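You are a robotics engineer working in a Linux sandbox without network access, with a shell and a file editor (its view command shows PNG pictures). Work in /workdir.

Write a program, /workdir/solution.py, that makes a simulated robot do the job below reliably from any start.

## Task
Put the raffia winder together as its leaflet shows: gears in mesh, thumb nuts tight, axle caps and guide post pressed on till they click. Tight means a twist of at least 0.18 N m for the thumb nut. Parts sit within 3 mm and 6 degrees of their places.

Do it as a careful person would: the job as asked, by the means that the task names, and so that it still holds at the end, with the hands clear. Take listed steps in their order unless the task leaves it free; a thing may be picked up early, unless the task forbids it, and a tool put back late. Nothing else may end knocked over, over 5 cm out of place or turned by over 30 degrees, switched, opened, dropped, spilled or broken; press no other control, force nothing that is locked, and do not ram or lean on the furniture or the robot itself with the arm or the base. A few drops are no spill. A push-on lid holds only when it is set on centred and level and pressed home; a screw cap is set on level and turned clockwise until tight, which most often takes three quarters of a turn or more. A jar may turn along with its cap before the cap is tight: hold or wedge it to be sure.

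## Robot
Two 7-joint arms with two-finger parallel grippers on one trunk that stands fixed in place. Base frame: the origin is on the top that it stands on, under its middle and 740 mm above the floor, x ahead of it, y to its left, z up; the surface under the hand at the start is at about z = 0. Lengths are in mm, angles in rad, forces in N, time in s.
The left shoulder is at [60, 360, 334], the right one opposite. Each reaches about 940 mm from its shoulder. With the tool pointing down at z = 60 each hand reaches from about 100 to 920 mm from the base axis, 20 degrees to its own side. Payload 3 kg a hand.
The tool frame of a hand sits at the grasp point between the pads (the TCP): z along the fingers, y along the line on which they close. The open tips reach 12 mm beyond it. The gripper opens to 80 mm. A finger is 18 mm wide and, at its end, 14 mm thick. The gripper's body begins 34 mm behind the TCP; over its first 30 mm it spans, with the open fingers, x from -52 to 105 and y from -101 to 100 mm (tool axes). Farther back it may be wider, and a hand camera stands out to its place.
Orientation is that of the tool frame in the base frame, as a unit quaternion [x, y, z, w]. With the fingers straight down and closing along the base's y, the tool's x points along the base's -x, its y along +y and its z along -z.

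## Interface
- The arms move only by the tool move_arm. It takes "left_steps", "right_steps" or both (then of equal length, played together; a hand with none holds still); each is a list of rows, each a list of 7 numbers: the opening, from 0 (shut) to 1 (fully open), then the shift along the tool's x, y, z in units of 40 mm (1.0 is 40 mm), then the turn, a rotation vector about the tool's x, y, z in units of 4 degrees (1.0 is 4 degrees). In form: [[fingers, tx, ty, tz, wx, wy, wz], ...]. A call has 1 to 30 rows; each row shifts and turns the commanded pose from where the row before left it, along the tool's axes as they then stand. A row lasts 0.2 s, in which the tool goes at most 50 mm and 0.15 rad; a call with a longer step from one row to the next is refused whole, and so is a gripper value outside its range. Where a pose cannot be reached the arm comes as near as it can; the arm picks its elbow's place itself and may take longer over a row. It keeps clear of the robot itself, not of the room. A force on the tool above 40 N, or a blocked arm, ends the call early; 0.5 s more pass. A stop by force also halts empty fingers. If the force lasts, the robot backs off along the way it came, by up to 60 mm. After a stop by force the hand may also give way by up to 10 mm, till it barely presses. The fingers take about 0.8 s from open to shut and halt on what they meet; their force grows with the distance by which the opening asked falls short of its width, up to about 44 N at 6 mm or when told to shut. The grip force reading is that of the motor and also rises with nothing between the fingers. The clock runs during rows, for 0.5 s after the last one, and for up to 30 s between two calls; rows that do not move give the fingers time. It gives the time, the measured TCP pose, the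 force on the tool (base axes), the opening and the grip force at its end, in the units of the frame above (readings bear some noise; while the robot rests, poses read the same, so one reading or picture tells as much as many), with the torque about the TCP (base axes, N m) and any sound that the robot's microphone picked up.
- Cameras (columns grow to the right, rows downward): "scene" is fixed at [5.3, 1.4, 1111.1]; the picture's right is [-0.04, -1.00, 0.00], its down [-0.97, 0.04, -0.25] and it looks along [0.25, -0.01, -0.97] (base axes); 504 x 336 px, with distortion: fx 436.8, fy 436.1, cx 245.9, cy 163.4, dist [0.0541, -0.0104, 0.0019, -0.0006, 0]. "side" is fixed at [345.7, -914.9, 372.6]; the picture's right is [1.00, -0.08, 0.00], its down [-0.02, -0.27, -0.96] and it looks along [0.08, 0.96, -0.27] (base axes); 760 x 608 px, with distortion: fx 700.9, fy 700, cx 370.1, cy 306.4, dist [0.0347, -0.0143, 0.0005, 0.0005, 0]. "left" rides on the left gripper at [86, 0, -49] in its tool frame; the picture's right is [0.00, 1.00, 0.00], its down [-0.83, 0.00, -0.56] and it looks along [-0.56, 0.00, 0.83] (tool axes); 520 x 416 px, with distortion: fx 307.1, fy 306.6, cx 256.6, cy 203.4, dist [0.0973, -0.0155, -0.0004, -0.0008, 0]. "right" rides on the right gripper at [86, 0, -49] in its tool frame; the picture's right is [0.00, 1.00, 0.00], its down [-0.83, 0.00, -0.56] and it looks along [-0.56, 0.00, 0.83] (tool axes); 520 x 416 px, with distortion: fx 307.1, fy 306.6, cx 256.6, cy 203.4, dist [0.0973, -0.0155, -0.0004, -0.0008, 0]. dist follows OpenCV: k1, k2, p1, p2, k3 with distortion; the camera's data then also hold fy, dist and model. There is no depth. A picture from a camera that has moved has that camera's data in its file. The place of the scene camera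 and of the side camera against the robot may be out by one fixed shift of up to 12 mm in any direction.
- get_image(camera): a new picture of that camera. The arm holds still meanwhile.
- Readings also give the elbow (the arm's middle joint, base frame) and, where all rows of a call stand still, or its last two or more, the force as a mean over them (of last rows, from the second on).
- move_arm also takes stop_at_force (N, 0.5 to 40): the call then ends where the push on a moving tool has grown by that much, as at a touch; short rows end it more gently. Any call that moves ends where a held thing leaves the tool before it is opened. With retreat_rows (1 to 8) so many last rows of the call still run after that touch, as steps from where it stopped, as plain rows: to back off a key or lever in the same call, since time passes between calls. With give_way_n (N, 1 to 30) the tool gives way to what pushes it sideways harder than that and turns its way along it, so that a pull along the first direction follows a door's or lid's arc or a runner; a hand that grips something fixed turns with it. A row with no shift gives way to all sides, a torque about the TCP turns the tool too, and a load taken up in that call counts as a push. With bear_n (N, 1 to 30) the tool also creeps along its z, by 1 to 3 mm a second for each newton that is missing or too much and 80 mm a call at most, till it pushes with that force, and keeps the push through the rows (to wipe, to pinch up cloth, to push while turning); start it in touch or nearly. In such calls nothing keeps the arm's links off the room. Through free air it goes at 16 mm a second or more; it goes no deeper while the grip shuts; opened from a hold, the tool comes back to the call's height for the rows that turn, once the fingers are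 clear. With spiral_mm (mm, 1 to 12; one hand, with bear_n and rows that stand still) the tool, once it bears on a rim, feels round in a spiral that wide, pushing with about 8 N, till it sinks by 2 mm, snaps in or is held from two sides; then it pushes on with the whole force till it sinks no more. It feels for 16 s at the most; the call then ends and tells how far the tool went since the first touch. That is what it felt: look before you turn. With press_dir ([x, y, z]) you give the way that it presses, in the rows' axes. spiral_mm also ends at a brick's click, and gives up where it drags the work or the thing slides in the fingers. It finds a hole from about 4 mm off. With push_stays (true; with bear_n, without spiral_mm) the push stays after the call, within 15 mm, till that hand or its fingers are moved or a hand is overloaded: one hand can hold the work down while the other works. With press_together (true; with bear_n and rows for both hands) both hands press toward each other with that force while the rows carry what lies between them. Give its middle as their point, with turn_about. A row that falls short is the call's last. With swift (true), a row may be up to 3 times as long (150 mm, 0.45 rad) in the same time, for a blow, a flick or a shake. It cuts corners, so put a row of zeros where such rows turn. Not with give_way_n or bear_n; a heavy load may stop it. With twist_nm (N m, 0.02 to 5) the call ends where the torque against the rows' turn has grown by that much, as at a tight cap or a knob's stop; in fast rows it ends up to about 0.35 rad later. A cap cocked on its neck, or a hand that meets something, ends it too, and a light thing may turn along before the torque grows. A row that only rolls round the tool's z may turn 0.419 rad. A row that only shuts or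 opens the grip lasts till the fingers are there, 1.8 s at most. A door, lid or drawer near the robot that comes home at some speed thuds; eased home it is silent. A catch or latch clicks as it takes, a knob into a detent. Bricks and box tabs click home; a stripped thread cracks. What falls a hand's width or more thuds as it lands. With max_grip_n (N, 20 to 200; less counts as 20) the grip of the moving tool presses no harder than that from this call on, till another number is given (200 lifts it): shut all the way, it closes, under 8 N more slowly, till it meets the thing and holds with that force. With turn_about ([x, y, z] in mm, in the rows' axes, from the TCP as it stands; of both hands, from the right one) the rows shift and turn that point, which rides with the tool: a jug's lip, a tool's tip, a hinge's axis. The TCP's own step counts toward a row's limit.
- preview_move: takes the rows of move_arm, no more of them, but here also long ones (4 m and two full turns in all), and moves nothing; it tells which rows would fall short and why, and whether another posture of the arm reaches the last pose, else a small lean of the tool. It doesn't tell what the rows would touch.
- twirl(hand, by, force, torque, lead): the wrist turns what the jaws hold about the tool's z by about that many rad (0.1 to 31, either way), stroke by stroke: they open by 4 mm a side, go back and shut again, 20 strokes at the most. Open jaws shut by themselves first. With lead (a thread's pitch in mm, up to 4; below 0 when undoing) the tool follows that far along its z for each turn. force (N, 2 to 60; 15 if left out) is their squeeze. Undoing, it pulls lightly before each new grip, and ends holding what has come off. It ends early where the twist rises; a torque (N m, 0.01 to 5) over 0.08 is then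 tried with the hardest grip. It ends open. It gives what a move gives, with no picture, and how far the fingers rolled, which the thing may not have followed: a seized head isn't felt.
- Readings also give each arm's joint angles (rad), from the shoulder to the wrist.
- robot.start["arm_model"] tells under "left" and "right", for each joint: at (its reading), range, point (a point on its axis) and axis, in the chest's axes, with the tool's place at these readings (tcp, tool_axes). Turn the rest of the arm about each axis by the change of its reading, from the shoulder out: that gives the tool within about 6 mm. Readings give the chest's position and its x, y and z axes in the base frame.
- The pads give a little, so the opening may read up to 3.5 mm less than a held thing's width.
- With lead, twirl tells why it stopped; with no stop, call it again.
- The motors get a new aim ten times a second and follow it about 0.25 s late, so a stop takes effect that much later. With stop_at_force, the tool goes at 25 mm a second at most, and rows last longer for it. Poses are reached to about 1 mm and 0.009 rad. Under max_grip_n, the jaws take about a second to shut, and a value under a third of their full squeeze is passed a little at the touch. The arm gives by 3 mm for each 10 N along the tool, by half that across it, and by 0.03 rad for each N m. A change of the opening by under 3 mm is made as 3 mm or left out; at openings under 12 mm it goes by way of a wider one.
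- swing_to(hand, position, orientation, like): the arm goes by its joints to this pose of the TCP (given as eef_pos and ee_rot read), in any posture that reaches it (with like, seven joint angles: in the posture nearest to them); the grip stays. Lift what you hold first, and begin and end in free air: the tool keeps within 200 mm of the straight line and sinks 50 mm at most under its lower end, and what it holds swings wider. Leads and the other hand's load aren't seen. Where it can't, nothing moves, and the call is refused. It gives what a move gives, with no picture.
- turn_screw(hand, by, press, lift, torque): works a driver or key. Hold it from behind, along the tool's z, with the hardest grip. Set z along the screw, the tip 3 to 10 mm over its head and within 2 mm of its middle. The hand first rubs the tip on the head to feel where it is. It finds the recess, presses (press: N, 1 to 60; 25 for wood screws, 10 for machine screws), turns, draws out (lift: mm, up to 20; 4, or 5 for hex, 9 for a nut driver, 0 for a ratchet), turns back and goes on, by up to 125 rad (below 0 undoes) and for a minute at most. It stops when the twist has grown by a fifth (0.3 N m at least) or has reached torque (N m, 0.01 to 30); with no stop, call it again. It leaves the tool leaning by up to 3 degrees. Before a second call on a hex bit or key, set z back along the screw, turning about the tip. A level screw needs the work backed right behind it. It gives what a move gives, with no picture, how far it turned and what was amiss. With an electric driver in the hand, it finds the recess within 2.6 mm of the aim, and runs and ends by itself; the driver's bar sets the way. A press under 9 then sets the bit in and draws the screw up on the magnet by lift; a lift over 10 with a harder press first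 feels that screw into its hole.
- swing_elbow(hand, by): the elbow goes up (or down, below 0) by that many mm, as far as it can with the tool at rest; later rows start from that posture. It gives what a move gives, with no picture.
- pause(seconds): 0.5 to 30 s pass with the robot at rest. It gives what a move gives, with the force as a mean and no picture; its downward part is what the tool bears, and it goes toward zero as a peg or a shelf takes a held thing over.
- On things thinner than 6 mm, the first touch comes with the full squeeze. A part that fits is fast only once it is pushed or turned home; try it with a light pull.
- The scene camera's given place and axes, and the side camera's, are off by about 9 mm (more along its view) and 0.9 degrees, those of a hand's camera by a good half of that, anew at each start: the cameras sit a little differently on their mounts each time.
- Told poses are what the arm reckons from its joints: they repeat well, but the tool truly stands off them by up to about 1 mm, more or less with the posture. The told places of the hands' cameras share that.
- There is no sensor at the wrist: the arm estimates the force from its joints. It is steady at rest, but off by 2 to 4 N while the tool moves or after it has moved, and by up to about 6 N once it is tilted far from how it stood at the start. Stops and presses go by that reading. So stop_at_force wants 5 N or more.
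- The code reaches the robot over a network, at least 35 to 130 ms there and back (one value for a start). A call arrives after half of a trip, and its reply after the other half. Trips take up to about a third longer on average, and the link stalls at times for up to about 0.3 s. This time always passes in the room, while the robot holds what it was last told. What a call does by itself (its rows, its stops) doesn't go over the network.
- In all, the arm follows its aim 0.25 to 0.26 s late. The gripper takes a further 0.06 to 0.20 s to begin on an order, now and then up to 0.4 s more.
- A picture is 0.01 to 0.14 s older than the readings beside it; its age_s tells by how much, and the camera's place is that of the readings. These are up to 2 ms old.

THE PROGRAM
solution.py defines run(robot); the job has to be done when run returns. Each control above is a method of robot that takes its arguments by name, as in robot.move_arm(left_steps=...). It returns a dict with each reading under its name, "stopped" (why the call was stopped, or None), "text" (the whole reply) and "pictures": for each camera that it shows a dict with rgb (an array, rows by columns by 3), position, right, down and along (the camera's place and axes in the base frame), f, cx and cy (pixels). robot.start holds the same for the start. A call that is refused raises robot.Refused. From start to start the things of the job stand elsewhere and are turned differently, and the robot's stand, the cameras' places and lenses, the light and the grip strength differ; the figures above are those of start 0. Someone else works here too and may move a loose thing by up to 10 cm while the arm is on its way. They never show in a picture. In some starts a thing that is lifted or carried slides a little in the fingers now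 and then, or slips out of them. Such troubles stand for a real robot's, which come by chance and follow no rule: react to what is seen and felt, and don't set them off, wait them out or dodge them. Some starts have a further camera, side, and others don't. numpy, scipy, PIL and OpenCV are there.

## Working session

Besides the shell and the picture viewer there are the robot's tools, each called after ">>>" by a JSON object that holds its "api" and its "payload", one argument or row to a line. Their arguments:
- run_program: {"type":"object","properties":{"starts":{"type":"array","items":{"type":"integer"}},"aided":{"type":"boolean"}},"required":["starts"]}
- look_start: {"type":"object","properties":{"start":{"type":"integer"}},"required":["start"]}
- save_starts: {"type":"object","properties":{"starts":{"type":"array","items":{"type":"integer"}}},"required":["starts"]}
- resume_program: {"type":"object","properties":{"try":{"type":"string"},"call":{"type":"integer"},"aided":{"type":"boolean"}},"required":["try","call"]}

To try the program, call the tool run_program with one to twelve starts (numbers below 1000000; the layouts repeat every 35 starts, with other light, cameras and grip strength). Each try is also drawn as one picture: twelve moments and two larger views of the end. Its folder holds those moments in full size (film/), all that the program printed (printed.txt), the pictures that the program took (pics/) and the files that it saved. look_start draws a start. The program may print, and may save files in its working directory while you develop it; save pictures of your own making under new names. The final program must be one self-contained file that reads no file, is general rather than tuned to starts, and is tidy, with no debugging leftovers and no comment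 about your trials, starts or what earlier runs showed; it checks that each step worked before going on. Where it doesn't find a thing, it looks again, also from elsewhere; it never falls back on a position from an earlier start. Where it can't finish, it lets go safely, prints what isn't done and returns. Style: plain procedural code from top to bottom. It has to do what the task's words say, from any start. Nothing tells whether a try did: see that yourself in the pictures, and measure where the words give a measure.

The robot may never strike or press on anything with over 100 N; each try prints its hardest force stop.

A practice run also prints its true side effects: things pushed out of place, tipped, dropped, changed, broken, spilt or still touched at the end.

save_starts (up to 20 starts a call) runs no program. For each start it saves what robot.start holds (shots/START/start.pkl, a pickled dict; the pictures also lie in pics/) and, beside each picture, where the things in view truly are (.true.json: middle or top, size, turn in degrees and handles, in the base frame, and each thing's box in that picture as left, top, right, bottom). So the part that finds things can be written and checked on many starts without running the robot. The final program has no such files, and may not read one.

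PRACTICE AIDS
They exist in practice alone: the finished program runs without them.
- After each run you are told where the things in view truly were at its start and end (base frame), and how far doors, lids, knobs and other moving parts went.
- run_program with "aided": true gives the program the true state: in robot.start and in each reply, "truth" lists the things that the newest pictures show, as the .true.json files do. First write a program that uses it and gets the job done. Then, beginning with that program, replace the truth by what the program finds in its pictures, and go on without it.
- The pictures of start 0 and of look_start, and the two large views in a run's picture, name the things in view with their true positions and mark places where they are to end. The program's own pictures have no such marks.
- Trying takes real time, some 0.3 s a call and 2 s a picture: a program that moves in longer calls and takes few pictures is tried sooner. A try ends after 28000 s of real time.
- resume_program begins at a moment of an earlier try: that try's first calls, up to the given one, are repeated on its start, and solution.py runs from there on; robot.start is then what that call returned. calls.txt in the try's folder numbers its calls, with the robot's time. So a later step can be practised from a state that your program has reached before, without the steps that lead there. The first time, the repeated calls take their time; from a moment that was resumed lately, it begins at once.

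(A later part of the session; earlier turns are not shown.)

```bash
cd /workdir; cat src/a_head.py src/b_vision.py src/c_detect.py 2>/dev/null | head -c 29000
```

```text
"""Puts the raffia winder together in the order of its leaflet.

The base is found in the scene picture, and each hand camera is calibrated on it. The hand cameras
then find the loose parts by their outlines and colours. Every part is looked at again before it is
gripped, in the fingers before it is fitted, and in its place afterwards.

Lengths are in mm and angles in degrees. A pose is a pair of a position and a rotation matrix. The
kit's frame lies on the table under the middle of the base, x toward the leaflet, y along the base.
"""
import contextlib
import functools
import itertools

import cv2
import numpy as np
from scipy.spatial.distance import cdist
from scipy.spatial.transform import Rotation

# ---------------------------------------------------------------------------------------- the kit

WOODEN_PIN, POST_HOLE, NEAR_STUD, TALL_AXLE, SHORT_AXLE, MEDIUM_AXLE, FAR_STUD = 148, 98, 52, -2, -41, -95, -158
PINS = {WOODEN_PIN: (5.4, 78), NEAR_STUD: (2.9, 63), TALL_AXLE: (4, 138), SHORT_AXLE: (4, 45),
        MEDIUM_AXLE: (4, 83), FAR_STUD: (2.9, 63)}  # place along the base: radius, top
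GUARD_REST, POST_STAND, WALL = (115, 0, 12), (100, 190, 0), (390, 0, 0)
TABLE = 400, 590  # half depth and half width of the kit's part of the table
GUARD_CLEAR = 97  # the guard's x at which the hand has room between the base and a leaflet that stands close
HOMES = {'guard': GUARD_REST, 'post': POST_STAND}
ROUND_THE_BASE = [(170, 340, 0), (-150, 370, 0), (-130, 130, 0), (-130, -130, 0), (-150, -370, 0), (170, -340, 0)]

# rounds: (x, y, bottom, top, radius); blocks: (bottom, top, half length, half width);
# rings: (x, y, z, radius), edges that hide nothing; sideways: rings that show only when the part lies;
# socket: (z, half side) of a square hole;
# teeth: their number; period: the smallest turn after which the thing looks the same;
# hold: (width, height of the fingertips) for the grip; lies: the tilts at which it may rest after a fall.
SHAPES = {
    'base': dict(blocks=[(0, 18, 42, 185)], rounds=[(0, y, 18, top - 3, r) for y, (r, top) in PINS.items()],
                 rings=[(0, POST_HOLE, 18, 5)] + [(x, y, 18.3, 3.5) for x in (-32, 32) for y in (-176, 176)]),
    'wall': dict(blocks=[(0, 700, 1, 1000)]),
    'border': dict(blocks=[(0, 40, TABLE[0], 20)]),
    'stand': dict(blocks=[(0, 16, 20, 20)]),
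    'rest': dict(blocks=[(0, 12, 26, 5)]),
    'tie': dict(blocks=[(0, 4, 5, 75)]),
    'mast': dict(rounds=[(0, 0, 0, 85, 50)] + [(-0.2 * z, 0, 104 + z, 144 + z, 20) for z in range(0, 480, 40)],
                 blocks=[(84, 104, 76, 28)]),
    'pedestal': dict(rounds=[(0, 0, 0, 140, 72), (0, 0, 140, 640, 62), (-50, 0, 0, 90, 90)]),
    'guard': dict(blocks=[(0, 5, 22, 120)], period=360, hold=(44, 1),
                  rings=[(0, 105, 5, 3.2), (0, 51, 5, 11.5), (0, -42, 5, 11.5), (0, -105, 5, 3.2)]),
    'post': dict(rounds=[(0, 0, 18, 72, 7.9), (0, 0, 73, 76.3, 10.7), (0, 0, 90.5, 93.5, 11), (0, 0, 3, 18, 4.3)],
                 hold=(22, 76), lies=(87.2,)),
    'large gear': dict(teeth=20, rounds=[(0, 0, 9.4, 24.4, 10.3)], blocks=[(24.4, 37.8, 7.05, 7.05)],
                       rings=[(0, 0, 39.7, 4.1), (0, 0, 0, 4.2)], period=90, hold=(20.6, 14), lies=(90, 131, 180)),
    'middle gear': dict(teeth=16, rounds=[(0, 0, 9.4, 16.8, 10.4)], rings=[(0, 0, 16.8, 4.2), (0, 0, 0, 4.2)],
                        period=22.5, hold=(20.6, 10.9), lies=(90, 180)),
    'small gear': dict(teeth=10, rounds=[(0, 0, 9.4, 24.4, 10.3)], blocks=[(24.4, 37.8, 7.05, 7.05)],
                       rings=[(0, 0, 39.7, 4.1), (0, 0, 0, 4.2)], period=180, hold=(20.6, 14), lies=(109,)),
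    'wheel': dict(rounds=[(0, 0, 0, 9.8, 35.9), (27.1, 0, 9.8, 38, 6.7)], socket=(9.8, 7.23),
                  period=360, hold=(72, 2), lies=(90, -153)),
    'flange': dict(rounds=[(0, 0, 0, 4, 27.9), (0, 0, 4, 15.9, 10.8)], rings=[(0, 0, z, 4.35) for z in (0, 15.9)],
                   hold=(21.6, 6), lies=(90, 180)),
    'spool': dict(rounds=[(0, 0, 3.5, 46.3, 25.5)], rings=[(0, 0, 49.2, 22), (0, 0, 49.8, 7), (0, 0, 0, 7)],
                  sideways=[(0, 0, 0.6, 22)], hold=(51, 30), lies=(90,)),
    'reel': dict(rounds=[(0, 0, 0, 4.6, 28), (0, 0, 4.6, 50.2, 14)], rings=[(0, 0, 52.5, 12.2), (0, 0, 52.5, 4.3)],
                 hold=(28, 44), lies=(107, 180)),
    'core': dict(rounds=[(0, 0, 0, 47.5, 17.75)], rings=[(0, 0, z, 14.4) for z in (0, 47.5)], hold=(36, 38),
                 lies=(90,)),
    'pillar': dict(rounds=[(0, 0, 0, 27.9, 8.9)], rings=[(0, 0, z, 3.35) for z in (0, 27.9)], hold=(18, 12),
                   lies=(90,)),
    'cap': dict(rounds=[(0, 0, 0, 15.7, 9.1)], rings=[(0, 0, 0, 4)], sideways=[(0, 0, 12, 9.1), (0, 0, 19, 4.5)],
                hold=(18.2, 2.5), lies=(90, 150, 180)),
    'bush': dict(rounds=[(0, 0, 0, 9.3, 9.3)], rings=[(0, 0, z, 4.25) for z in (0, 9.3)], hold=(18.6, 1.7),
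                 lies=(90,)),
    'nut': dict(rounds=[(0, 0, 4, 13.6, 12.6), (0, 0, 0, 4, 6.8)], rings=[(0, 0, z, 3.1) for z in (0, 13.6)],
                hold=(25.5, 2), lies=(90, 180)),
}
LOOSE = {'large gear': 1, 'middle gear': 1, 'small gear': 1, 'wheel': 1, 'flange': 1, 'spool': 1, 'reel': 1,
         'core': 1, 'pillar': 2, 'cap': 2, 'bush': 3, 'nut': 2}
# Hue and least saturation against the table's colour; the grey parts have limits of lightness instead.
HUES = {'large gear': (-2, 0.3), 'cap': (-2, 0.3), 'flange': (-45, 0.3), 'post': (-50, 0.3), 'core': (-63, 0.08),
        'bush': (-78, 0.3), 'middle gear': (-85, 0.3), 'spool': (-119, 0.3), 'wheel': (-145, 0.3),
        'small gear': (122, 0.3)}
GREYS = {'pillar': (-3, -0.2), 'nut': (-0.7, 3), 'reel': (-0.6, 3)}
SOFT, PRESSED, EITHER_WAY_UP = ('core', 'spool'), ('cap', 'post'), ('bush', 'pillar', 'core', 'spool')
# The greatest lean from which a part that is let go falls back on its foot.
STEADY = {'large gear': 70, 'middle gear': 75, 'small gear': 45, 'wheel': 70, 'flange': 77, 'spool': 36, 'reel': 50,
          'core': 32, 'pillar': 28, 'cap': 40, 'bush': 55, 'nut': 60, 'guard': 10, 'post': 0}
SLABS = ('base', 'guard', 'stand', 'rest', 'tie')
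FLAT_TOPS = {'base': 18, 'guard': 5, 'large gear': 9.4, 'wheel': 9.8}
POST_HEAD = 83
POST_HOLDS = (POST_HEAD, 11), (57, 7.9), (29, 7.9)  # where the fallen post can be held, and its radius there
# Points (along, aside) on and round the post's shaft, and on and round its head, with their colour and sign.
POST_MARKS = [(0, 1, [(5, 2), (13, 2), *itertools.product((22, 34, 46, 58, 68), (2, 6))]),
              (0, -1, [(5, 7), (13, 7), *itertools.product((22, 34, 46, 58, 68), [10])]),
              (1, 1, [(75, 2), (75, 8), (83, 3), (88, 3), (91, 2), (91, 8)]),
              (1, -1, [(69, 5), (75, 14), (83, 11), (91, 14), (99, 3), (99, 8)])]
TIGHT = 0.24  # N m, the twist that a thumb nut is given
DOUBTFUL, SURE = 0.4, 0.5  # scores of a sighting
CELL = 1.25  # of a map of the table
LEAFLET_SLOPE = np.array([0.48, 0, 0.877])

# -------------------------------------------------------------------------------------- the robot

HANDS = ('left', 'right')
SIDE = {'left': 1, 'right': -1}
SHOULDER = {hand: np.array([60, 360.0 * SIDE[hand], 334]) for hand in HANDS}
CAMERA_PLACE, CAMERA_LOOK = np.array([86, 0, -49.0]), np.array([-0.56, 0, 0.83])
SPANS = 215, 705  # least and greatest distance of the wrist from the shoulder
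WRIST_MIDDLE, WRIST_RANGE = -45, 150  # the left tool's yaw from its bearing; the right one is mirrored
UP = np.array([0, 0, 1.0])
TIPS = 12.3
PALM_ROOM = 28  # how far a pin may stand up between the fingers, from the TCP
ALL_TILTS = (-28, -15, 0, 12, 25, 35, 45, 53)
END_TILTS = (0, -20, -28, 25, 45, 55, 62, 70, 78)  # for leaving a fallen part
ONLY_SLID = 12  # a part that lies farther off the fingers' middle is not lifted
GOOD_PLAN, POOR_PLAN = 6, 20  # costs

# Boxes in the tool frame, (x from, x to, y from, y to, front end in z); all reach back to the wrist.
# The fingers' y counts from the pad's face.
FINGER_BOXES = np.array([[-9, 9, 0, 15, TIPS], [-10, 10, 8, 17, -3], [-10, 10, 8, 20, -6], [-11, 11, 8, 25, -11],
                         [-11, 11, 8, 30, -18]])
# The ends of the edges that a finger shows to the hand's camera.
FINGER_EDGES = [((8.3, 1.5, 10), (8.5, 13.3, 10.1)), ((8.8, 9.3, 9), (8.9, 9.3, -4.5)),
                ((8.8, 14.3, 7.5), (8.8, 14.3, -4.5)), ((7.5, 7.9, -5.9), (-7.5, 7.9, -5.9)),
                ((-8.7, 1, -5.4), (-8.7, 7.5, -5.5)), ((-8.7, 0, 0.5), (-8.7, 0, -4.5))]
BODY_BOXES = np.array([[-21, 21, -94, 94, -34], [-21, 21, -102, 102, -44], [-53, -21, -17, 17, -45],
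                       [21, 40, -6, 6, -83], [40, 56, -6, 6, -77], [56, 72, -6, 6, -70], [72, 108, -15, 15, -44],
                       [-26, 26, -102, 102, -90], [-45, 45, -45, 45, -100], [-70, 70, -70, 70, -125]], float)

state = {}


class Trouble(Exception):
    """A step cannot be finished."""


class Slip(Trouble):
    """A part has left the fingers."""


# --------------------------------------------------------------------------------------- geometry

def unit(v):
    return v / np.maximum(np.linalg.norm(v, axis=-1, keepdims=True), 1e-9)


def wrap(angle, period=360):
    return (angle + period / 2) % period - period / 2


def turn(x=0, y=0, z=0):
    """The rotation matrix of a rotation vector."""
    return cv2.Rodrigues(np.radians([x, y, z]).astype(float))[0]


def turn_vector(rotation):
    return np.degrees(Rotation.from_matrix(rotation).as_rotvec())


def yaw_of(rotation):
    return np.degrees(np.arctan2(rotation[1, 0] - rotation[0, 1], rotation[0, 0] + rotation[1, 1]))


def heading_of(way):
    return np.degrees(np.arctan2(way[1], way[0]))


def placed(pose, points):
    return np.asarray(points, float) @ pose[1].T + pose[0]


def local(pose, points):
    return (np.asarray(points, float) - pose[0]) @ pose[1]


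def compose(outer, inner):
    return placed(outer, inner[0]), outer[1] @ inner[1]


def inverse(pose):
    return -pose[0] @ pose[1], pose[1].T


def upright(position, yaw=0):
    return np.array(position, float), turn(z=yaw)


def shifted(pose, shift):
    return pose[0] + shift, pose[1]


def mesh(*axes):
    """All combinations of the values along the axes, one to a row."""
    return np.stack(np.meshgrid(*axes, indexing='ij'), -1).reshape(-1, len(axes)).astype(float)


def ring(x, y, z, radius, count=28):
    """Points on a level circle, and the directions of the circle there."""
    angles = (np.arange(count) + 0.5) * 2 * np.pi / count
    out = np.stack([np.cos(angles), np.sin(angles), 0 * angles], 1)
    return [x, y, z] + radius * out, np.cross(UP, out)


def line(start, end, count):
    start, end = np.array(start, float), np.array(end, float)
    share = (np.arange(count)[:, None] + 0.5) / count
    return start + share * (end - start), np.tile(unit(end - start), (count, 1))


def rectangle(z, half_x, half_y):
    corners = [(half_x, half_y, z), (-half_x, half_y, z), (-half_x, -half_y, z), (half_x, -half_y, z)]
    counts = [int(4 + half / 5) for half in (half_x, half_y, half_x, half_y)]
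    return [line(corners[i], corners[(i + 1) % 4], counts[i]) for i in range(4)]


def join(pieces):
    return np.vstack([piece[0] for piece in pieces]), np.vstack([piece[1] for piece in pieces])


def tooth_outline(teeth, z):
    pitch = 1.5 * teeth
    flank = [(pitch - 3.6, 2.3), (pitch, 2.2), (pitch + 2.7, 0.96)]
    tooth = [(r, -half / r) for r, half in flank] + [(r, half / r) for r, half in flank[::-1]]
    corners = np.array([[r * np.cos(a + k * 2 * np.pi / teeth), r * np.sin(a + k * 2 * np.pi / teeth), z]
                        for k in range(teeth) for r, a in tooth])
    following = np.roll(corners, -1, 0)
    return (corners + following) / 2, unit(following - corners)


def solids(kind, teeth_by=2.7):
    """The cylinders of a thing; a gear's disc reaches that far beyond its pitch circle."""
    shape = SHAPES[kind]
    disc = [(0, 0, 0, 9.4, 1.5 * shape['teeth'] + teeth_by)] if 'teeth' in shape else []
    return disc + shape.get('rounds', [])


@functools.cache
def radius_of(kind):
    return max([np.hypot(x, y) + r for x, y, _, _, r in solids(kind)]
               + [np.hypot(*block[2:]) for block in SHAPES[kind].get('blocks', [])])


@functools.cache
def height_of(kind):
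    shape = SHAPES[kind]
    return max([solid[3] for solid in solids(kind)] + [block[1] for block in shape.get('blocks', [])]
               + [mark[2] for mark in shape.get('rings', []) + shape.get('sideways', [])])


def middle_of(kind, pose):
    return placed(pose, [0, 0, height_of(kind) / 2])


def half_length(kind, pose):
    """The way from a part's middle to its end."""
    return pose[1][:, 1] * SHAPES[kind]['blocks'][0][3] if kind == 'guard' else pose[1][:, 2] * height_of(kind) / 2


def bottom_of(kind, pose):
    """The height of a part's lowest point."""
    up = pose[1][2]
    ends = [up @ [x, y, z] - r * np.hypot(*up[:2]) for x, y, *span, r in solids(kind) for z in span]
    ends += [up[2] * z - np.abs(up[:2]) @ block[2:] for block in SHAPES[kind].get('blocks', []) for z in block[:2]]
    return pose[0][2] + min(0, up[2] * height_of(kind), *ends)


def lean_of(kind, pose):
    """By how much a part would have to be turned to stand the right way up."""
    rise = abs(pose[1][2, 2]) if kind in EITHER_WAY_UP else pose[1][2, 2]
    return np.degrees(np.arccos(np.clip(rise, -1, 1)))


def resting(kind, place, axes):
    """The pose of a part that is turned so and lies on a level surface, its middle over the place."""
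    pose = place - axes[:, 2] * height_of(kind) / 2, axes
    return shifted(pose, UP * (place[2] - bottom_of(kind, pose)))


def at_rest(kind, pose):
    """The pose in which a part comes to rest once it is let go just over the table."""
    lean, place = lean_of(kind, pose), middle_of(kind, pose) * [1, 1, 0]
    if lean < STEADY[kind]:
        return upright(place, yaw_of(pose[1]))
    tilt = min(np.abs(SHAPES[kind]['lies']), key=lambda tilt: abs(tilt - lean))
    return resting(kind, place, turn(z=heading_of(pose[1][:, 2])) @ turn(y=tilt))


def beside(kind, pose, points):
    """How far the points lie beside a thing, seen from above."""
    if kind in SLABS:
        beyond = np.abs(local(pose, points)[..., :2]) - SHAPES[kind]['blocks'][0][2:]
        return np.linalg.norm(np.maximum(beyond, 0), axis=-1)
    reach = np.hypot(radius_of(kind), np.hypot(*pose[1][2, :2]) * height_of(kind) / 2)
    return np.maximum(np.linalg.norm((points - middle_of(kind, pose))[..., :2], axis=-1) - reach, 0)


def behind_box(points, eye, low, high):
    """Which points a box hides from the eye."""
    ray = eye - points
    ray[np.abs(ray) < 1e-9] = 1e-9
    a, b = (low - points) / ray, (high - points) / ray
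    return np.maximum(np.minimum(a, b).max(1), 0) < np.minimum(np.maximum(a, b).min(1), 1)


def behind_shape(kind, points, eye, grow=-0.3):
    """Which points a thing hides from the eye, all in the thing's own frame."""
    hidden = np.zeros(len(points), bool)
    ray = eye - points
    rise = np.where(np.abs(ray[:, 2]) < 1e-9, 1e-9, ray[:, 2])
    for x, y, bottom, top, radius in solids(kind, 2.7 if grow > 0 else -3.6):
        a, b = (bottom - grow - points[:, 2]) / rise, (top - 0.3 - points[:, 2]) / rise
        enter, leave = np.maximum(np.minimum(a, b), 0), np.minimum(np.maximum(a, b), 1)
        out = points[:, :2] - [x, y]
        nearest = np.clip(-(out * ray[:, :2]).sum(1) / ((ray[:, :2] ** 2).sum(1) + 1e-9), enter, leave)
        hidden |= (enter < leave) & (np.hypot(*(out + nearest[:, None] * ray[:, :2]).T) < radius + grow)
    for bottom, top, half_x, half_y in SHAPES[kind].get('blocks', []):
        hidden |= behind_box(points, eye, np.array([-half_x, -half_y, bottom]) - grow,
                             np.array([half_x + grow, half_y + grow, top - 0.3]))
    return hidden


def stripes(kind, eye):
    """Points on the round sides that face the eye. The shading there runs along the axis."""
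    _, _, bottom, top, radius = solids(kind)[0]
    angles = np.arctan2(eye[1], eye[0]) + np.linspace(-0.9, 0.9, 9)
    feet = radius * np.stack([np.cos(angles), np.sin(angles), 0 * angles], 1)
    return join([line(foot + (bottom + 1.5) * UP, foot + (top - 1.5) * UP, 3) for foot in feet])


def outline(kind, eye, lying=False):
    """Points and directions of the edges that a thing shows to the eye, in its own frame."""
    if kind == 'leaflet':
        rows = [line(s * LEAFLET_SLOPE + [0, -200, 3], s * LEAFLET_SLOPE + [0, 200, 3], 30) for s in (0, 98, 186, 303)]
        columns = [line([0, y, 3], 270 * LEAFLET_SLOPE + [0, y, 3], 20) for y in (-207.5, -40, 119, 207.5)]
        return join(rows + columns)
    shape = SHAPES[kind]
    pieces = [ring(*mark, 16) for mark in shape.get('rings', []) + shape.get('sideways', []) * lying]
    for x, y, bottom, top, radius in shape.get('rounds', []):
        if kind != 'base':
            pieces += [ring(x, y, bottom, radius), ring(x, y, top, radius)]
        toward = eye[:2] - [x, y]
        spread = np.arccos(min(radius / max(np.linalg.norm(toward), 1e-9), 1))
        for angle in np.arctan2(toward[1], toward[0]) + np.array([-spread, spread]):
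            foot = [x + radius * np.cos(angle), y + radius * np.sin(angle)]
            pieces.append(line([*foot, bottom], [*foot, top], int(min(1 + (top - bottom) / 3, 10))))
    for bottom, top, half_x, half_y in shape.get('blocks', []):
        pieces += rectangle(top, half_x, half_y)
    if 'socket' in shape:
        pieces += rectangle(*shape['socket'], shape['socket'][1])
    if 'teeth' in shape:
        for z, facing in ((9.4, eye[2] > 9.4), (0, eye[2] < 0)):
            points, directions = tooth_outline(shape['teeth'], z)
            shown = facing | ((np.cross(directions, UP) * unit((eye - points) * [1, 1, 0])).sum(1) > 0.6)
            pieces.append((points[shown], directions[shown]))
    points, directions = join(pieces)
    end_on = np.abs((directions * unit(eye - points))[:, :2].sum(1)) > 0.85
    shown = ~behind_shape(kind, points, eye) & ~end_on
    return points[shown], directions[shown]


# --------------------------------------------------------------------------------------- pictures

def make_view(picture, tool=None, opening=80):
    """A picture with its camera's data, its edges, and the hand that took it."""
    rgb = picture['rgb'].astype(np.float32)
    tones = cv2.GaussianBlur(16 * np.sqrt(rgb + 8), (0, 0), 0.7)
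    logs = np.log(cv2.GaussianBlur(rgb, (0, 0), 1.0) + 6)
    tints = np.dstack([logs[..., 0] - logs[..., 1], logs[..., 2] - logs[..., 1], logs.mean(2)])
    tints -= np.median(tints[(np.hypot(tints[..., 0], tints[..., 1]) < 0.35) & (tints[..., 2] > 4)], 0)
    axes = Rotation.from_matrix(np.array([picture['right'], picture['down'], picture['along']]).T).as_matrix()
    told = np.array(picture['position'], float), axes
    lens = picture['f'], picture.get('fy', picture['f']), picture['cx'], picture['cy'], *picture['dist']
    return dict(tones=tones, grain=cv2.GaussianBlur(grain(tones), (0, 0), 1.0), tints=tints, told=told, camera=told,
                lens=lens, tool=tool, opening=opening)


def grain(tones):
    """The direction of the edges at each pixel, as a doubled angle whose length tells how distinct it is."""
    across, down = (cv2.Sobel(tones, cv2.CV_32F, *order, scale=1 / 8) for order in ((1, 0), (0, 1)))
    a, b, c = (across * across).mean(2), (down * down).mean(2), (across * down).mean(2)
    return np.dstack([a - b, 2 * c]) / (a + b + 4)[..., None]


def corrected(view, fix):
    """The view with its camera shifted and turned on its mount."""
    return dict(view, camera=compose(view['told'], (fix[:3], turn(*fix[3:6]))))


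def project(view, points):
    seen = local(view['camera'], points)
    f, fy, cx, cy, k1, k2, p1, p2, k3 = view['lens']
    depth = np.maximum(seen[..., 2], 1e-3)
    x, y = np.clip(seen[..., 0] / depth, -1.3, 1.3), np.clip(seen[..., 1] / depth, -1.3, 1.3)
    r2 = x * x + y * y
    bulge = 1 + r2 * (k1 + r2 * (k2 + r2 * k3))
    return np.stack([f * (x * bulge + 2 * p1 * x * y + p2 * (r2 + 2 * x * x)) + cx,
                     fy * (y * bulge + p1 * (r2 + 2 * y * y) + 2 * p2 * x * y) + cy], -1)


def sample(image, pixels, mode=cv2.INTER_LINEAR):
    """The image's values at a table of pixels."""
    values = cv2.remap(image, pixels.astype(np.float32), None, mode, borderMode=cv2.BORDER_REPLICATE)
    return values.reshape(*pixels.shape[:2], -1)


def in_frame(view, pixels, margin=3):
    size = np.array(view['tones'].shape[1::-1])
    return ((pixels > margin) & (pixels < size - 1 - margin)).all(-1)


def in_sight(view, points, others=(), margin=1):
    """Which points lie in the picture, hidden neither by the fingers nor by the other things."""
    eye = view['camera'][0]
    shown = in_frame(view, project(view, points))
    if view['tool']:
        for mirror in ([1, 1, 1], [1, -1, 1]):
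            pad = [0, view['opening'] / 2, 0]
            seen, origin = (local(view['tool'], p) * mirror - pad for p in (points, eye))
            for x0, x1, y0, y1, front in FINGER_BOXES:
                shown &= ~behind_box(seen, origin, np.array([x0, y0, -40]) - margin, np.array([x1, y1, front]) + margin)
    for other in others:
        seen, origin = local(other['pose'], points), local(other['pose'], eye)
        if other['kind'] == 'leaflet':
            slab = upright([0, 0, 0])[0], turn(y=np.degrees(np.arcsin(LEAFLET_SLOPE[0])))
            shown &= ~behind_box(local(slab, seen), local(slab, origin), [-5, -215, 0], [30, 215, 310])
        else:
            shown &= ~behind_shape(other['kind'], seen, origin, margin)
    return shown


def edges_in(view, kind, pose, others=(), shading=False):
    """The edges of a thing that the view should show, in its own frame, and their share of all its edges."""
    eye, lying = local(pose, view['camera'][0]), bool(kind in LOOSE and abs(pose[1][2, 2]) < 0.95)
    points, directions = outline(kind, eye, lying)
    if shading and lying and kind != 'spool' and np.hypot(*eye[:2]) > 0.6 * abs(eye[2]):
        points, directions = join([(points, directions), stripes(kind, eye)])
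    shown = in_sight(view, placed(pose, points), others)
    return points[shown], directions[shown], shown.mean()


def edge_match(view, points, directions):
    """For rows of points: how well the picture's edges run along the given directions, up to 1."""
    pixels = project(view, points)
    along = unit(project(view, points + 0.2 * directions) - pixels)
    found = sample(view['grain'], pixels)
    match = found[..., 0] * (along[..., 1] ** 2 - along[..., 0] ** 2) - 2 * found[..., 1] * along.prod(-1)
    return (match * in_frame(view, pixels)).mean(-1)


def edge_gaps(view, points, directions, reach):
    """For each point: its pixel, the normal there, how far along it the picture's edge lies, and a weight."""
    pixels = project(view, points)
    along = unit(project(view, points + 0.2 * directions) - pixels)
    normals = along[:, ::-1] * [1, -1]
    steps = np.arange(-reach - 1, reach + 1.01, 0.5)
    cuts = pixels[:, None] + steps[:, None] * normals[:, None]
    profile = sum(sample(view['tones'], cuts + k * along[:, None], cv2.INTER_CUBIC) for k in (-1, 0, 1)) / 3
    slope = np.sqrt(((profile[:, 2:] - profile[:, :-2]) ** 2).mean(2))
    steps, before, middle, after = steps[2:-2], slope[:, :-2], slope[:, 1:-1], slope[:, 2:]
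    peaks = (middle >= after) & (middle > before)
    best = np.argmax(peaks * np.sqrt(middle) * np.exp(-(steps / reach) ** 2), 1)
    a, b, c = (values[np.arange(len(points)), best] for values in (before, middle, after))
    gaps = steps[best] + 0.25 * np.clip((a - c) / np.minimum(a - 2 * b + c, -1e-6), -1, 1)
    return pixels, normals, gaps, 4 * peaks.any(1) * b * b / (b * b + 16) / (1 + (gaps / (0.35 * reach)) ** 2)


def nudged(pose, change, frame=np.eye(3)):
    """The pose shifted and turned in place, along and about the axes of the frame."""
    return pose[0] + frame @ change[:3], turn(*(frame @ change[3:])) @ pose[1]


def search_pose(views, kind, pose, shifts, yaws=(0,), others=()):
    """The best of the shifted and turned poses, with its match."""
    best = pose, -1
    for yaw in yaws:
        trial = pose[0], pose[1] @ turn(z=yaw)
        total, weight = np.zeros(len(shifts)), 1e-9
        for view in views:
            points, directions, share = edges_in(view, kind, trial, others, shading=True)
            if len(points) >= 8:
                total += share * edge_match(view, placed(trial, points) + shifts[:, None], directions @ trial[1].T)
                weight += share
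        if total.max() / weight > best[1]:
            best = shifted(trial, shifts[total.argmax()]), total.max() / weight
    return best


def fit_pose(views, kind, pose, freedom, others=(), frame=np.eye(3), reaches=(3, 2.5, 2, 2)):
    """Draws a thing's outline onto the edges in the views; freedom tells how far it may shift and turn."""
    change, stiffness = np.zeros(6), 1 / np.maximum(freedom, 1e-3) ** 2
    for reach in reaches:
        normal, pull = np.diag(stiffness), -stiffness * change
        trial = nudged(pose, change, frame)
        for view in views:
            points, directions, _ = edges_in(view, kind, trial, others)
            if len(points) < 8:
                continue
            pixels, normals, gaps, weights = edge_gaps(view, placed(trial, points), directions @ trial[1].T, reach)
            slopes = np.stack([((project(view, placed(nudged(trial, step, frame), points)) - pixels) * normals).sum(1)
                               for step in 0.01 * np.eye(6)], 1) / 0.01
            normal += slopes.T @ (slopes * weights[:, None])
            pull += slopes.T @ (weights * gaps)
        change += np.linalg.solve(normal, pull)
    return search_pose(views, kind, nudged(pose, change, frame), np.zeros((1, 3)), others=others)


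def flatten(view, image, xs, ys, z):
    """The image as it lies on a level plane, rows along x and columns along y, and where it is known."""
    pixels = project(view, mesh(xs, ys, [z]).reshape(len(xs), len(ys), 3))
    return sample(image, pixels), in_frame(view, pixels)


# ------------------------------------------------------------- the base, the cameras, the leaflet

def woodiness(view):
    warmth = view['tints'][..., 0] - view['tints'][..., 1]
    return np.clip((warmth - np.percentile(warmth, 25) - 0.3) / 0.3, 0, 1).astype(np.float32)


def find_base(views, middle, reach, yaws, cell=4):
    """The pose and match of the wooden bar of the base's size that stands out best."""
    steps = np.arange(-reach - 220, reach + 221, cell)
    xs, ys = middle[0] + steps, middle[1] + steps
    flats = [flatten(view, woodiness(view), xs, ys, 12) for view in views]
    wood = sum(flat[..., 0] * known for flat, known in flats) / np.maximum(sum(known for _, known in flats), 1)
    offsets = mesh(*[np.arange(-220, 221, cell)] * 2, [0])
    best = None, -1
    for yaw in yaws:
        beyond = (np.abs(offsets @ turn(z=yaw))[:, :2] - [43, 186]).max(1)
        bar, border = np.clip(0.5 - beyond / cell, 0, 1), np.clip(0.5 - (np.abs(beyond - 12) - 12) / cell, 0, 1)
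        pattern = (bar / bar.sum() - border / border.sum()).reshape(int(len(offsets) ** 0.5), -1)
        match = cv2.matchTemplate(wood.astype(np.float32), pattern.astype(np.float32), cv2.TM_CCORR)
        if match.max() > best[1]:
            row, column = np.unravel_index(match.argmax(), match.shape)
            best = upright([xs[row] + 220, ys[column] + 220, 0], yaw), match.max()
    return best


def softened(view, blur):
    return dict(view, grain=cv2.GaussianBlur(view['grain'], (0, 0), blur))


def on_fingers(view, lines):
    """Points and directions along the given lines of both fingers, in the base frame."""
    points, directions = join([line(*ends, 8) for ends in lines])
    points = points + [0, view['opening'] / 2, 0]
    points, directions = join([(points, directions), (points * [1, -1, 1], directions * [1, -1, 1])])
    return placed(view['tool'], points), directions @ view['tool'][1].T


def camera_shift(views):
    """Roughly how far a hand's camera is shifted on its mount, by the fingers' edges, dark pads and light backs."""
    view = softened(dict(views[0], grain=np.mean([view['grain'] for view in views], 0)), 1.5)
    light = np.mean([view['tints'][..., 2] for view in views], 0)
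    points, directions = on_fingers(view, FINGER_EDGES)
    pad, back = (on_fingers(view, [((8.8, y, 8), (8.8, y, 0))])[0] for y in (7, 11.8))
    layers, matches = [mesh(range(-18, 19), range(-18, 19), [depth]) for depth in range(-24, 25)], []
    for shifts in layers:
        shifts = (shifts @ view['told'][1].T)[:, None]
        contrast = sample(light, project(view, back - shifts)) - sample(light, project(view, pad - shifts))
        matches.append(edge_match(view, points - shifts, directions) + np.clip(contrast, -0.5, 0.5).mean((1, 2)))
    return np.vstack(layers)[np.argmax(matches)]


def calibrate(views, kit):
    """How a hand's camera sits on its mount and where that hand finds the kit, with the outline's mat
```

```bash
cd /workdir; sed -n '/^def calibrate/,$p' src/b_vision.py; cat src/c_detect.py
```

```text
def calibrate(views, kit):
    """How a hand's camera sits on its mount and where that hand finds the kit, with the outline's match."""
    spread = np.array([6, 6, 9, 0.6, 0.6, 0.6, 8, 8, 2])
    values = np.append(camera_shift(views), np.zeros(6))
    kit, _ = search_pose([softened(corrected(view, values), 2) for view in views], 'base', kit,
                         mesh(range(-24, 25, 2), range(-24, 25, 2), [0]), np.arange(-4, 4.1, 0.5))

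    def kit_at(guess):
        return nudged(kit, np.array([guess[6], guess[7], 0, 0, 0, guess[8]]))

    def equations(view, points_at, directions, reach, shown):
        pixels, normals, gaps, weights = edge_gaps(corrected(view, values), points_at(values), directions, reach)
        slopes = np.stack([((project(corrected(view, guess), points_at(guess)) - pixels) * normals).sum(1)
                           for guess in values + 0.01 * np.eye(9)], 1) / 0.01
        return slopes.T @ (slopes * (weights * shown)[:, None]), slopes.T @ (weights * shown * gaps)

    for reach in (6, 6, 5, 4, 3, 3, 2, 2):
        normal, pull, pose = np.diag(1 / spread ** 2), -values / spread ** 2, kit_at(values)
        for view in views:
            seen = corrected(view, values)
            eye = local(pose, seen['camera'][0])
            guard = outline('guard', eye - GUARD_REST)
            points, directions = join([outline('base', eye), (guard[0] + GUARD_REST, guard[1])])
            own, own_pull = equations(view, lambda guess: placed(kit_at(guess), points), directions @ pose[1].T,
                                      reach, in_sight(seen, placed(pose, points), margin=3))
            points, directions = on_fingers(view, FINGER_EDGES)
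            fingers, fingers_pull = equations(view, lambda guess: points, directions, reach,
                                              in_frame(view, project(seen, points)) / len(views))
            # Each view's told pose has a small error of its own, which is eliminated here.
            share = own[:, :6] @ np.linalg.inv(own[:6, :6] + np.diag(1 / np.repeat([0.5, 0.08], 3) ** 2))
            normal += own - share @ own[:6] + fingers
            pull += own_pull - share @ own_pull[:6] + fingers_pull
        values += np.linalg.solve(normal, pull)
    match = search_pose([corrected(view, values) for view in views], 'base', kit_at(values), np.zeros((1, 3)))[1]
    return values[:6], kit_at(values), match


def find_leaflet(views, kit):
    """The pose of the leaflet behind the base, by its edges and the lines between its pictures."""
    pose = compose(kit, upright([170, 0, 0]))
    blurred = [softened(view, 1.5) for view in views]
    pose, _ = search_pose(blurred, 'leaflet', pose, mesh(range(-36, 40, 3), range(-75, 76, 3), [0]) @ kit[1].T,
                          np.arange(-6, 6.1, 1))
    pose, _ = search_pose(views, 'leaflet', pose, mesh(range(-3, 4), range(-3, 4), [0]), np.arange(-1, 1.1, 0.25))
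    return shifted(pose, kit[1][:, 0] * max(0, GUARD_REST[0] + 43 - local(kit, pose[0])[0]))


# -------------------------------------------------------------------------------- the loose parts

def likeness(kind, tints):
    """How much each colour is that of the part, from 0 to 1."""
    saturation = np.hypot(tints[..., 0], tints[..., 1])
    if kind in GREYS:
        darkest, lightest = GREYS[kind]
        within = np.minimum(tints[..., 2] - darkest, lightest - tints[..., 2])
        return np.clip(3 - saturation / 0.12, 0, 1) * np.clip(0.5 + within / 0.2, 0, 1)
    hue, least = HUES[kind]
    off = np.abs(wrap(np.degrees(np.arctan2(tints[..., 1], tints[..., 0])) - hue))
    pale = np.clip(3.5 - saturation / 0.14, 0, 1) if kind == 'core' else 1
    return np.clip(2 * saturation / least - 1, 0, 1) * np.clip(2 - off / (12 + 1.2 / least), 0, 1) * pale


def colour_match(view, kind, pose, others):
    _, _, bottom, top, radius = solids(kind, -3.6)[0]
    points = np.vstack([ring(0, 0, z, r)[0] for z, r in
                        ((top, radius - 1.8), ((bottom + top) / 2, radius), (bottom, radius - 1.8))])
    points = placed(pose, points[~behind_shape(kind, points, local(pose, view['camera'][0]))])
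    points = points[in_sight(view, points, others)]
    return likeness(kind, sample(view['tints'], project(view, points)[None])).mean() if len(points) else 0


def table_map(view):
    """The view laid flat on the table: the places of its cells, their edges and colours, and which it shows."""
    eye, axes = view['camera']
    corners = mesh([-0.85, 0.85], [-0.68, 0.68], [1]) @ axes.T
    corners = eye + corners * eye[2] / np.maximum(-corners[:, 2:], 0.6)
    xs, ys = (np.arange(corners[:, i].min(), corners[:, i].max(), CELL) for i in (0, 1))
    tones, known = flatten(view, view['tones'], xs, ys, 0)
    return dict(places=mesh(xs, ys, [0]).reshape(len(xs), len(ys), 3), edges=grain(tones) * known[..., None],
                tints=flatten(view, view['tints'], xs, ys, 0)[0], known=known)


def peaks_of(response, table, least):
    """The places of the table at which a response peaks, the strongest first."""
    peaks = (response == cv2.dilate(response, np.ones((11, 11)))) & (response > least)
    return table['places'][peaks][np.argsort(-response[peaks])]


def on_ray(eye, point, height):
    """The point at a height that the eye sees in the direction of the given one."""
    return eye + (point - eye) * (eye[2] - height) / (eye[2] - point[2])


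def standing_hints(view, table, kind):
    """Poses at which the view shows a circle or a patch of colour that could be the top of a standing part."""
    eye, (_, _, _, top, radius) = view['camera'][0], solids(kind, -2)[0]
    scale = eye[2] / (eye[2] - top)
    if not 1 < scale < 2.5:
        return []
    size = int((radius + 8) * scale / CELL)
    dx, dy = np.mgrid[-size:size + 1, -size:size + 1] * CELL / scale
    out, angle = np.hypot(dx, dy), np.arctan2(dx, dy)
    face = ((out < radius) & (out > 0.8 * radius - 3)).astype(np.float32)
    colour = (likeness(kind, table['tints']) * table['known']).astype(np.float32)
    if 'teeth' in SHAPES[kind]:
        around = ((out > radius + 5) & (out < radius + 8)).astype(np.float32)
        response = cv2.filter2D(colour, -1, face / face.sum() - around / around.sum())
    else:
        radii = [radius] + [mark[3] for mark in SHAPES[kind].get('rings', []) if mark[2] == top]
        rims = sum(np.exp(-((out - r) * scale / CELL) ** 2) for r in radii)
        response = sum(cv2.filter2D(table['edges'][..., i], -1, rims / rims.sum() * wave(2 * angle))
                       for i, wave in enumerate((np.cos, np.sin)))
        response = response * np.minimum(0.3 + cv2.filter2D(colour, -1, face / face.sum()), 1)
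    return [upright(on_ray(eye, place, top) * [1, 1, 0]) for place in peaks_of(response, table, 0.25)[:LOOSE[kind] + 5]]


def level_at(place, things):
    """The height of the table at a place, or of the flat thing that covers it there."""
    return max([0] + [thing['pose'][0][2] + FLAT_TOPS[thing['kind']] for thing in things
                      if not beside(thing['kind'], thing['pose'], place)])


def fallen_hints(view, table, kind):
    """Poses, on the table or on a flat thing, at which the view shows a spot of a part's size and colour."""
    size = max(radius_of(kind), height_of(kind) / 2) / CELL
    colour = likeness(kind, table['tints']) * table['known']
    spots = np.dstack([colour, np.linalg.norm(table['edges'], axis=2)]).astype(np.float32)
    inner, outer = (cv2.GaussianBlur(spots, (0, 0), size * spread) for spread in (0.7, 1.8))
    flat = [thing for thing in state['fixed'] + state['fitted'] + state['loose']
            if thing['kind'] in FLAT_TOPS and thing['kind'] != kind]
    levels = {0} | {thing['pose'][0][2] + FLAT_TOPS[thing['kind']] for thing in flat}
    for peak in peaks_of((inner - outer).sum(2) * inner.prod(2) ** 0.5, table, 0.02):
        for level in levels:
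            place = on_ray(view['camera'][0], peak, level + height_of(kind) / 2)
            if level_at(place, flat) == level:
                yield upright([*place[:2], level])


def yaw_trials(kind):
    if 'period' not in SHAPES[kind]:
        return [0]
    return np.arange(0, SHAPES[kind]['period'], 90 / SHAPES[kind].get('teeth', 12))


def score_of(view, kind, pose, others):
    """How sure a view makes a part's pose, from 0 to about 0.8.

    Where any attitude is possible, the edges have to be crisp as well, which those of shadows are not.
    Less is asked of a part that a whole search has not found.
    """
    points, directions, share = edges_in(view, kind, pose, others)
    match = search_pose([view], kind, pose, np.zeros((1, 3)), others=others)[1]
    if kind in state['fallen'] and len(points):
        match = match / 2 + edge_gaps(view, placed(pose, points), directions @ pose[1].T, 2)[3].mean() / 8
    colour = colour_match(view, kind, pose, others) if kind in LOOSE else 1
    bonus = (0.1 + 1.2 / SHAPES[kind]['teeth'] if 'teeth' in SHAPES[kind] else 0) + 0.12 * (kind in state['elusive'])
    return (match + bonus) * min(1, 0.25 + 1.25 * colour) * min(1, share / 0.8)


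def best_fit(view, kind, poses, others, reach):
    """A part's best pose near one of the given ones, and its score."""
    steps = np.linspace(-reach, reach, 7 if np.linalg.norm(view['camera'][0] - poses[0][0]) > 65 * reach else 13)
    pose, _ = max((search_pose([view], kind, pose, mesh(steps, steps, [0]), others=others) for pose in poses),
                  key=lambda found: found[1])
    pose, _ = fit_pose([view], kind, pose, np.array([3, 3, 0.2, 0, 0, 5 * (len(poses) > 1)]), others)
    return pose, score_of(view, kind, pose, others)


def examine(view, kind, pose, others):
    """A part's best pose near the given one, and its score.

    Once a part of its kind has fallen, all attitudes are tried; the one that accounts for most edges counts.
    """
    if kind not in state['fallen']:
        return best_fit(view, kind, [(pose[0], pose[1] @ turn(z=yaw)) for yaw in yaw_trials(kind)], others, 4)
    level, found = bottom_of(kind, pose), []
    for tilt in (0, *SHAPES[kind]['lies']):
        height = middle_of(kind, resting(kind, level * UP, turn(y=tilt)))[2]
        place = np.append(on_ray(view['camera'][0], middle_of(kind, pose), height)[:2], level)
        for yaws in np.arange(0, 360, 10).reshape(4, -1) if tilt % 180 else [yaw_trials(kind)]:
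            poses = [resting(kind, place, turn(z=yaw) @ turn(y=tilt)) for yaw in yaws]
            found.append(best_fit(view, kind, poses, others, 3 + radius_of(kind) / 3))
    return max(found, key=lambda fit: (fit[1] - 0.3) * len(edges_in(view, kind, fit[0], others, True)[0]) ** 0.65)


def room_of(thing):
    """The radius of the circle that a part fills, seen from above."""
    kind, level = thing['kind'], abs(thing['pose'][1][2, 2]) > 0.98
    return radius_of(kind) if level else min(height_of(kind) / 2, *(solid[4] for solid in solids(kind)))


def explained(thing, other):
    """Whether the other thing takes up this thing's room, hid its middle when it was seen, or was taken for it."""
    kind, pose = thing['kind'], thing['pose']
    middle = placed(pose, [[0, 0, solids(kind)[0][3] - 1]]) if lean_of(kind, pose) < 10 else middle_of(kind, pose)[None]
    if other['kind'] in LOOSE and abs(bottom_of(other['kind'], other['pose']) - bottom_of(kind, pose)) < 8:
        apart = np.linalg.norm((middle_of(other['kind'], other['pose']) - middle[0])[:2])
        if apart < room_of(thing) + room_of(other) - 7:
            return True
    if other['kind'] == kind:
        middle += 60 * unit(middle - thing['eye'])
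    return other['kind'] != 'leaflet' and behind_shape(other['kind'], local(other['pose'], middle),
                                                       local(other['pose'], thing['eye']), 2)[0]


def merit(thing):
    """Ranks rival sightings: clear, large and near ones come first."""
    return thing['score'] + radius_of(thing['kind']) / 60 - np.linalg.norm(thing['eye'] - thing['pose'][0]) / 1500


def without_rivals(things):
    kept = []
    for thing in sorted(things, key=merit, reverse=True):
        if not any(explained(thing, other) for other in kept):
            kept.append(thing)
    return kept


def sightings(view, kinds, others):
    """The parts of these kinds that a view may show, apart from the other things, the surest first."""
    table, found = table_map(view), []
    for kind in kinds:
        poses = standing_hints(view, table, kind)
        if kind in state['fallen']:
            poses += fallen_hints(view, table, kind)
        things = (dict(kind=kind, pose=pose, eye=view['camera'][0]) for pose in poses)
        things = (thing for thing in things if colour_match(view, kind, thing['pose'], others) > 0.25
                  and not any(explained(thing, other) for other in others))
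        for thing in itertools.islice(things, 24):
            thing['pose'], thing['score'] = examine(view, kind, thing['pose'], others)
            found += [thing] * bool(thing['score'] > DOUBTFUL)
    return sorted(found, key=lambda thing: -thing['score'])


def find_guard(views, near, others):
    """The pose, level or not, and the score that several views give the fallen guard round a place."""
    freedom, reaches, found = np.array([9, 9, 25, 12, 12, 3]), (9, 9, 7, 7, 5, 5, 4, 3, 2, 2), []
    first, blurred = softened(views[0], 2), [softened(view, 1) for view in views]
    shifts = mesh(range(-140, 141, 4), range(-140, 141, 4), [0])
    for level, yaws in itertools.product((5, 45), np.arange(0, 360, 4).reshape(10, -1)):
        pose, _ = search_pose([first], 'guard', upright(near + level * UP), shifts, yaws)
        pose, _ = fit_pose(views[:1], 'guard', pose, freedom, reaches=reaches)
        ray = unit(pose[0] - first['camera'][0])
        pitches = np.outer(range(-15, 16, 5), unit(np.cross(ray, pose[1][:, 1])))
        pose, _ = max((search_pose(blurred, 'guard', (pose[0], turn(*pitch) @ pose[1]), np.outer(range(-30, 31), ray))
                       for pitch in pitches), key=lambda fit: fit[1])
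        pose, _ = fit_pose(views, 'guard', pose, freedom, others, reaches=reaches[4:])
        found.append((pose, np.median([score_of(view, 'guard', pose, others) for view in views])))
    return max(found, key=lambda fit: fit[1])


def post_colours(view):
    """The view with a picture of how much each pixel is like the post's wooden shaft and like its pale head."""
    tints = view['tints']
    light = tints[..., 2] - cv2.GaussianBlur(tints[..., 2], (0, 0), 15)
    pale = np.clip(2 - np.hypot(tints[..., 0], tints[..., 1]) / 0.1, 0, 1) * np.clip(0.5 + light / 0.5, 0, 1)
    return dict(view, colours=np.dstack([likeness('post', tints), pale]).astype(np.float32))


def post_match(views, heads, axes):
    """For rows of poses: how much the post's shaft and head stand out. One that lies on something gains a little."""
    contrast = np.zeros((len(heads), 2))
    for view, (channel, sign, marks) in itertools.product(views, POST_MARKS):
        along, aside = np.vstack([marks, np.multiply(marks, [1, -1])]).T[..., None]
        across = unit(np.cross(axes, heads - view['camera'][0]))
        pixels = project(view, heads[:, None] + (along - POST_HEAD) * axes[:, None] + aside * across[:, None])
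        contrast[:, channel] += sign * (sample(view['colours'], pixels)[..., channel] * in_frame(view, pixels)).mean(1)
    ends = heads[:, 2:] + axes[:, 2:] * [8, -65] - [11, 7.9]
    contact = np.exp(-((ends[..., None] - [0, FLAT_TOPS['base']]) / 2.5) ** 2).sum((1, 2))
    return np.maximum(contrast / len(views) + [0.6, 0], 0).prod(1) * (1 + 0.08 * contact) / 1.6


def refine_post(views, heads, axes, flat=False):
    """The post's best pose and its score, by ever finer trials round rows of poses. If flat, it lies on the table."""
    noise = np.random.default_rng(0).normal
    for spread in (3, 3, 2, 2, 1.2, 1.2, 0.7, 0.4, 0):
        if flat:
            heads[:, 2] = POST_HOLDS[0][1]
            axes = unit(unit(axes * [1, 1, 0]) + UP * np.cos(np.radians(SHAPES['post']['lies'][0])))
        scores = np.hstack([post_match(views, *rows) for rows in zip(np.split(heads, 8), np.split(axes, 8))])
        kept = np.argsort(-scores)[:100].repeat(40)
        heads, axes = heads[kept] + noise(0, spread, (4000, 3)), unit(axes[kept] + noise(0, spread / 60, (4000, 3)))
    tilt, yaw = np.degrees(np.arccos(axes[0, 2])), heading_of(axes[0])
    return compose((heads[0], turn(z=yaw) @ turn(y=tilt * (tilt > 10))), upright(-POST_HEAD * UP)), scores.max()


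def find_post(views, near, others):
    """The pose and score of the fallen post round a place, starting from pale spots next to wood.

    It lies flat on the table unless it is clearly higher and something is there to prop it up.
    """
    views, steps = [post_colours(view) for view in views], range(-160, 161, 4)
    places, likely = near + mesh(steps, steps, range(10, 91, 5)), 0
    for view in views:
        pixels = project(view, places).reshape(len(steps), -1, 2)
        fine, coarse = (sample(cv2.GaussianBlur(view['colours'], (0, 0), blur), pixels) for blur in (3, 11))
        likely += (np.minimum(coarse[..., 0], 0.1) * (fine - coarse)[..., 1] * in_frame(view, pixels)).ravel()
    ways = [UP] + [turn(z=yaw) @ turn(y=tilt) @ UP for yaw, tilt in mesh(range(0, 360, 8), (72, 87, 102))]
    pose, score = refine_post(views, places[np.argsort(-likely)[:600]].repeat(len(ways), 0), np.tile(ways, (600, 1)))
    axis = placed(pose, mesh([0], [0], range(0, 95, 5)))
    if axis[:, 2].mean() > 15 and cdist(axis, cloud_of(others)[0]).min() < 15:
        return pose, score
    heads, axes = np.tile(placed(pose, POST_HEAD * UP), (200, 1)), np.tile(pose[1][:, 2], (200, 1))
    pose, flat_score = refine_post(views, heads, axes, flat=True)
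    return pose, (score + flat_score) / 2


def fixtures(kit, leaflet):
    """The things that stand still: the kit's base and holders, the leaflet, the surroundings, the robot's feet."""
    things = [('base', kit), ('stand', compose(kit, upright(POST_STAND))), ('leaflet', leaflet),
              ('wall', compose(kit, upright(WALL))), ('border', compose(kit, upright([0, TABLE[1] + 60, 0]))),
              ('mast', upright([0, 0, 0]))]
    things += [('rest' if y else 'tie', compose(kit, upright([GUARD_REST[0], y, 0]))) for y in (-80, 0, 80)]
    things += [('pedestal', upright([*SHOULDER[hand][:2], 0], 0)) for hand in HANDS]
    return [dict(kind=kind, pose=pose) for kind, pose in things]
```

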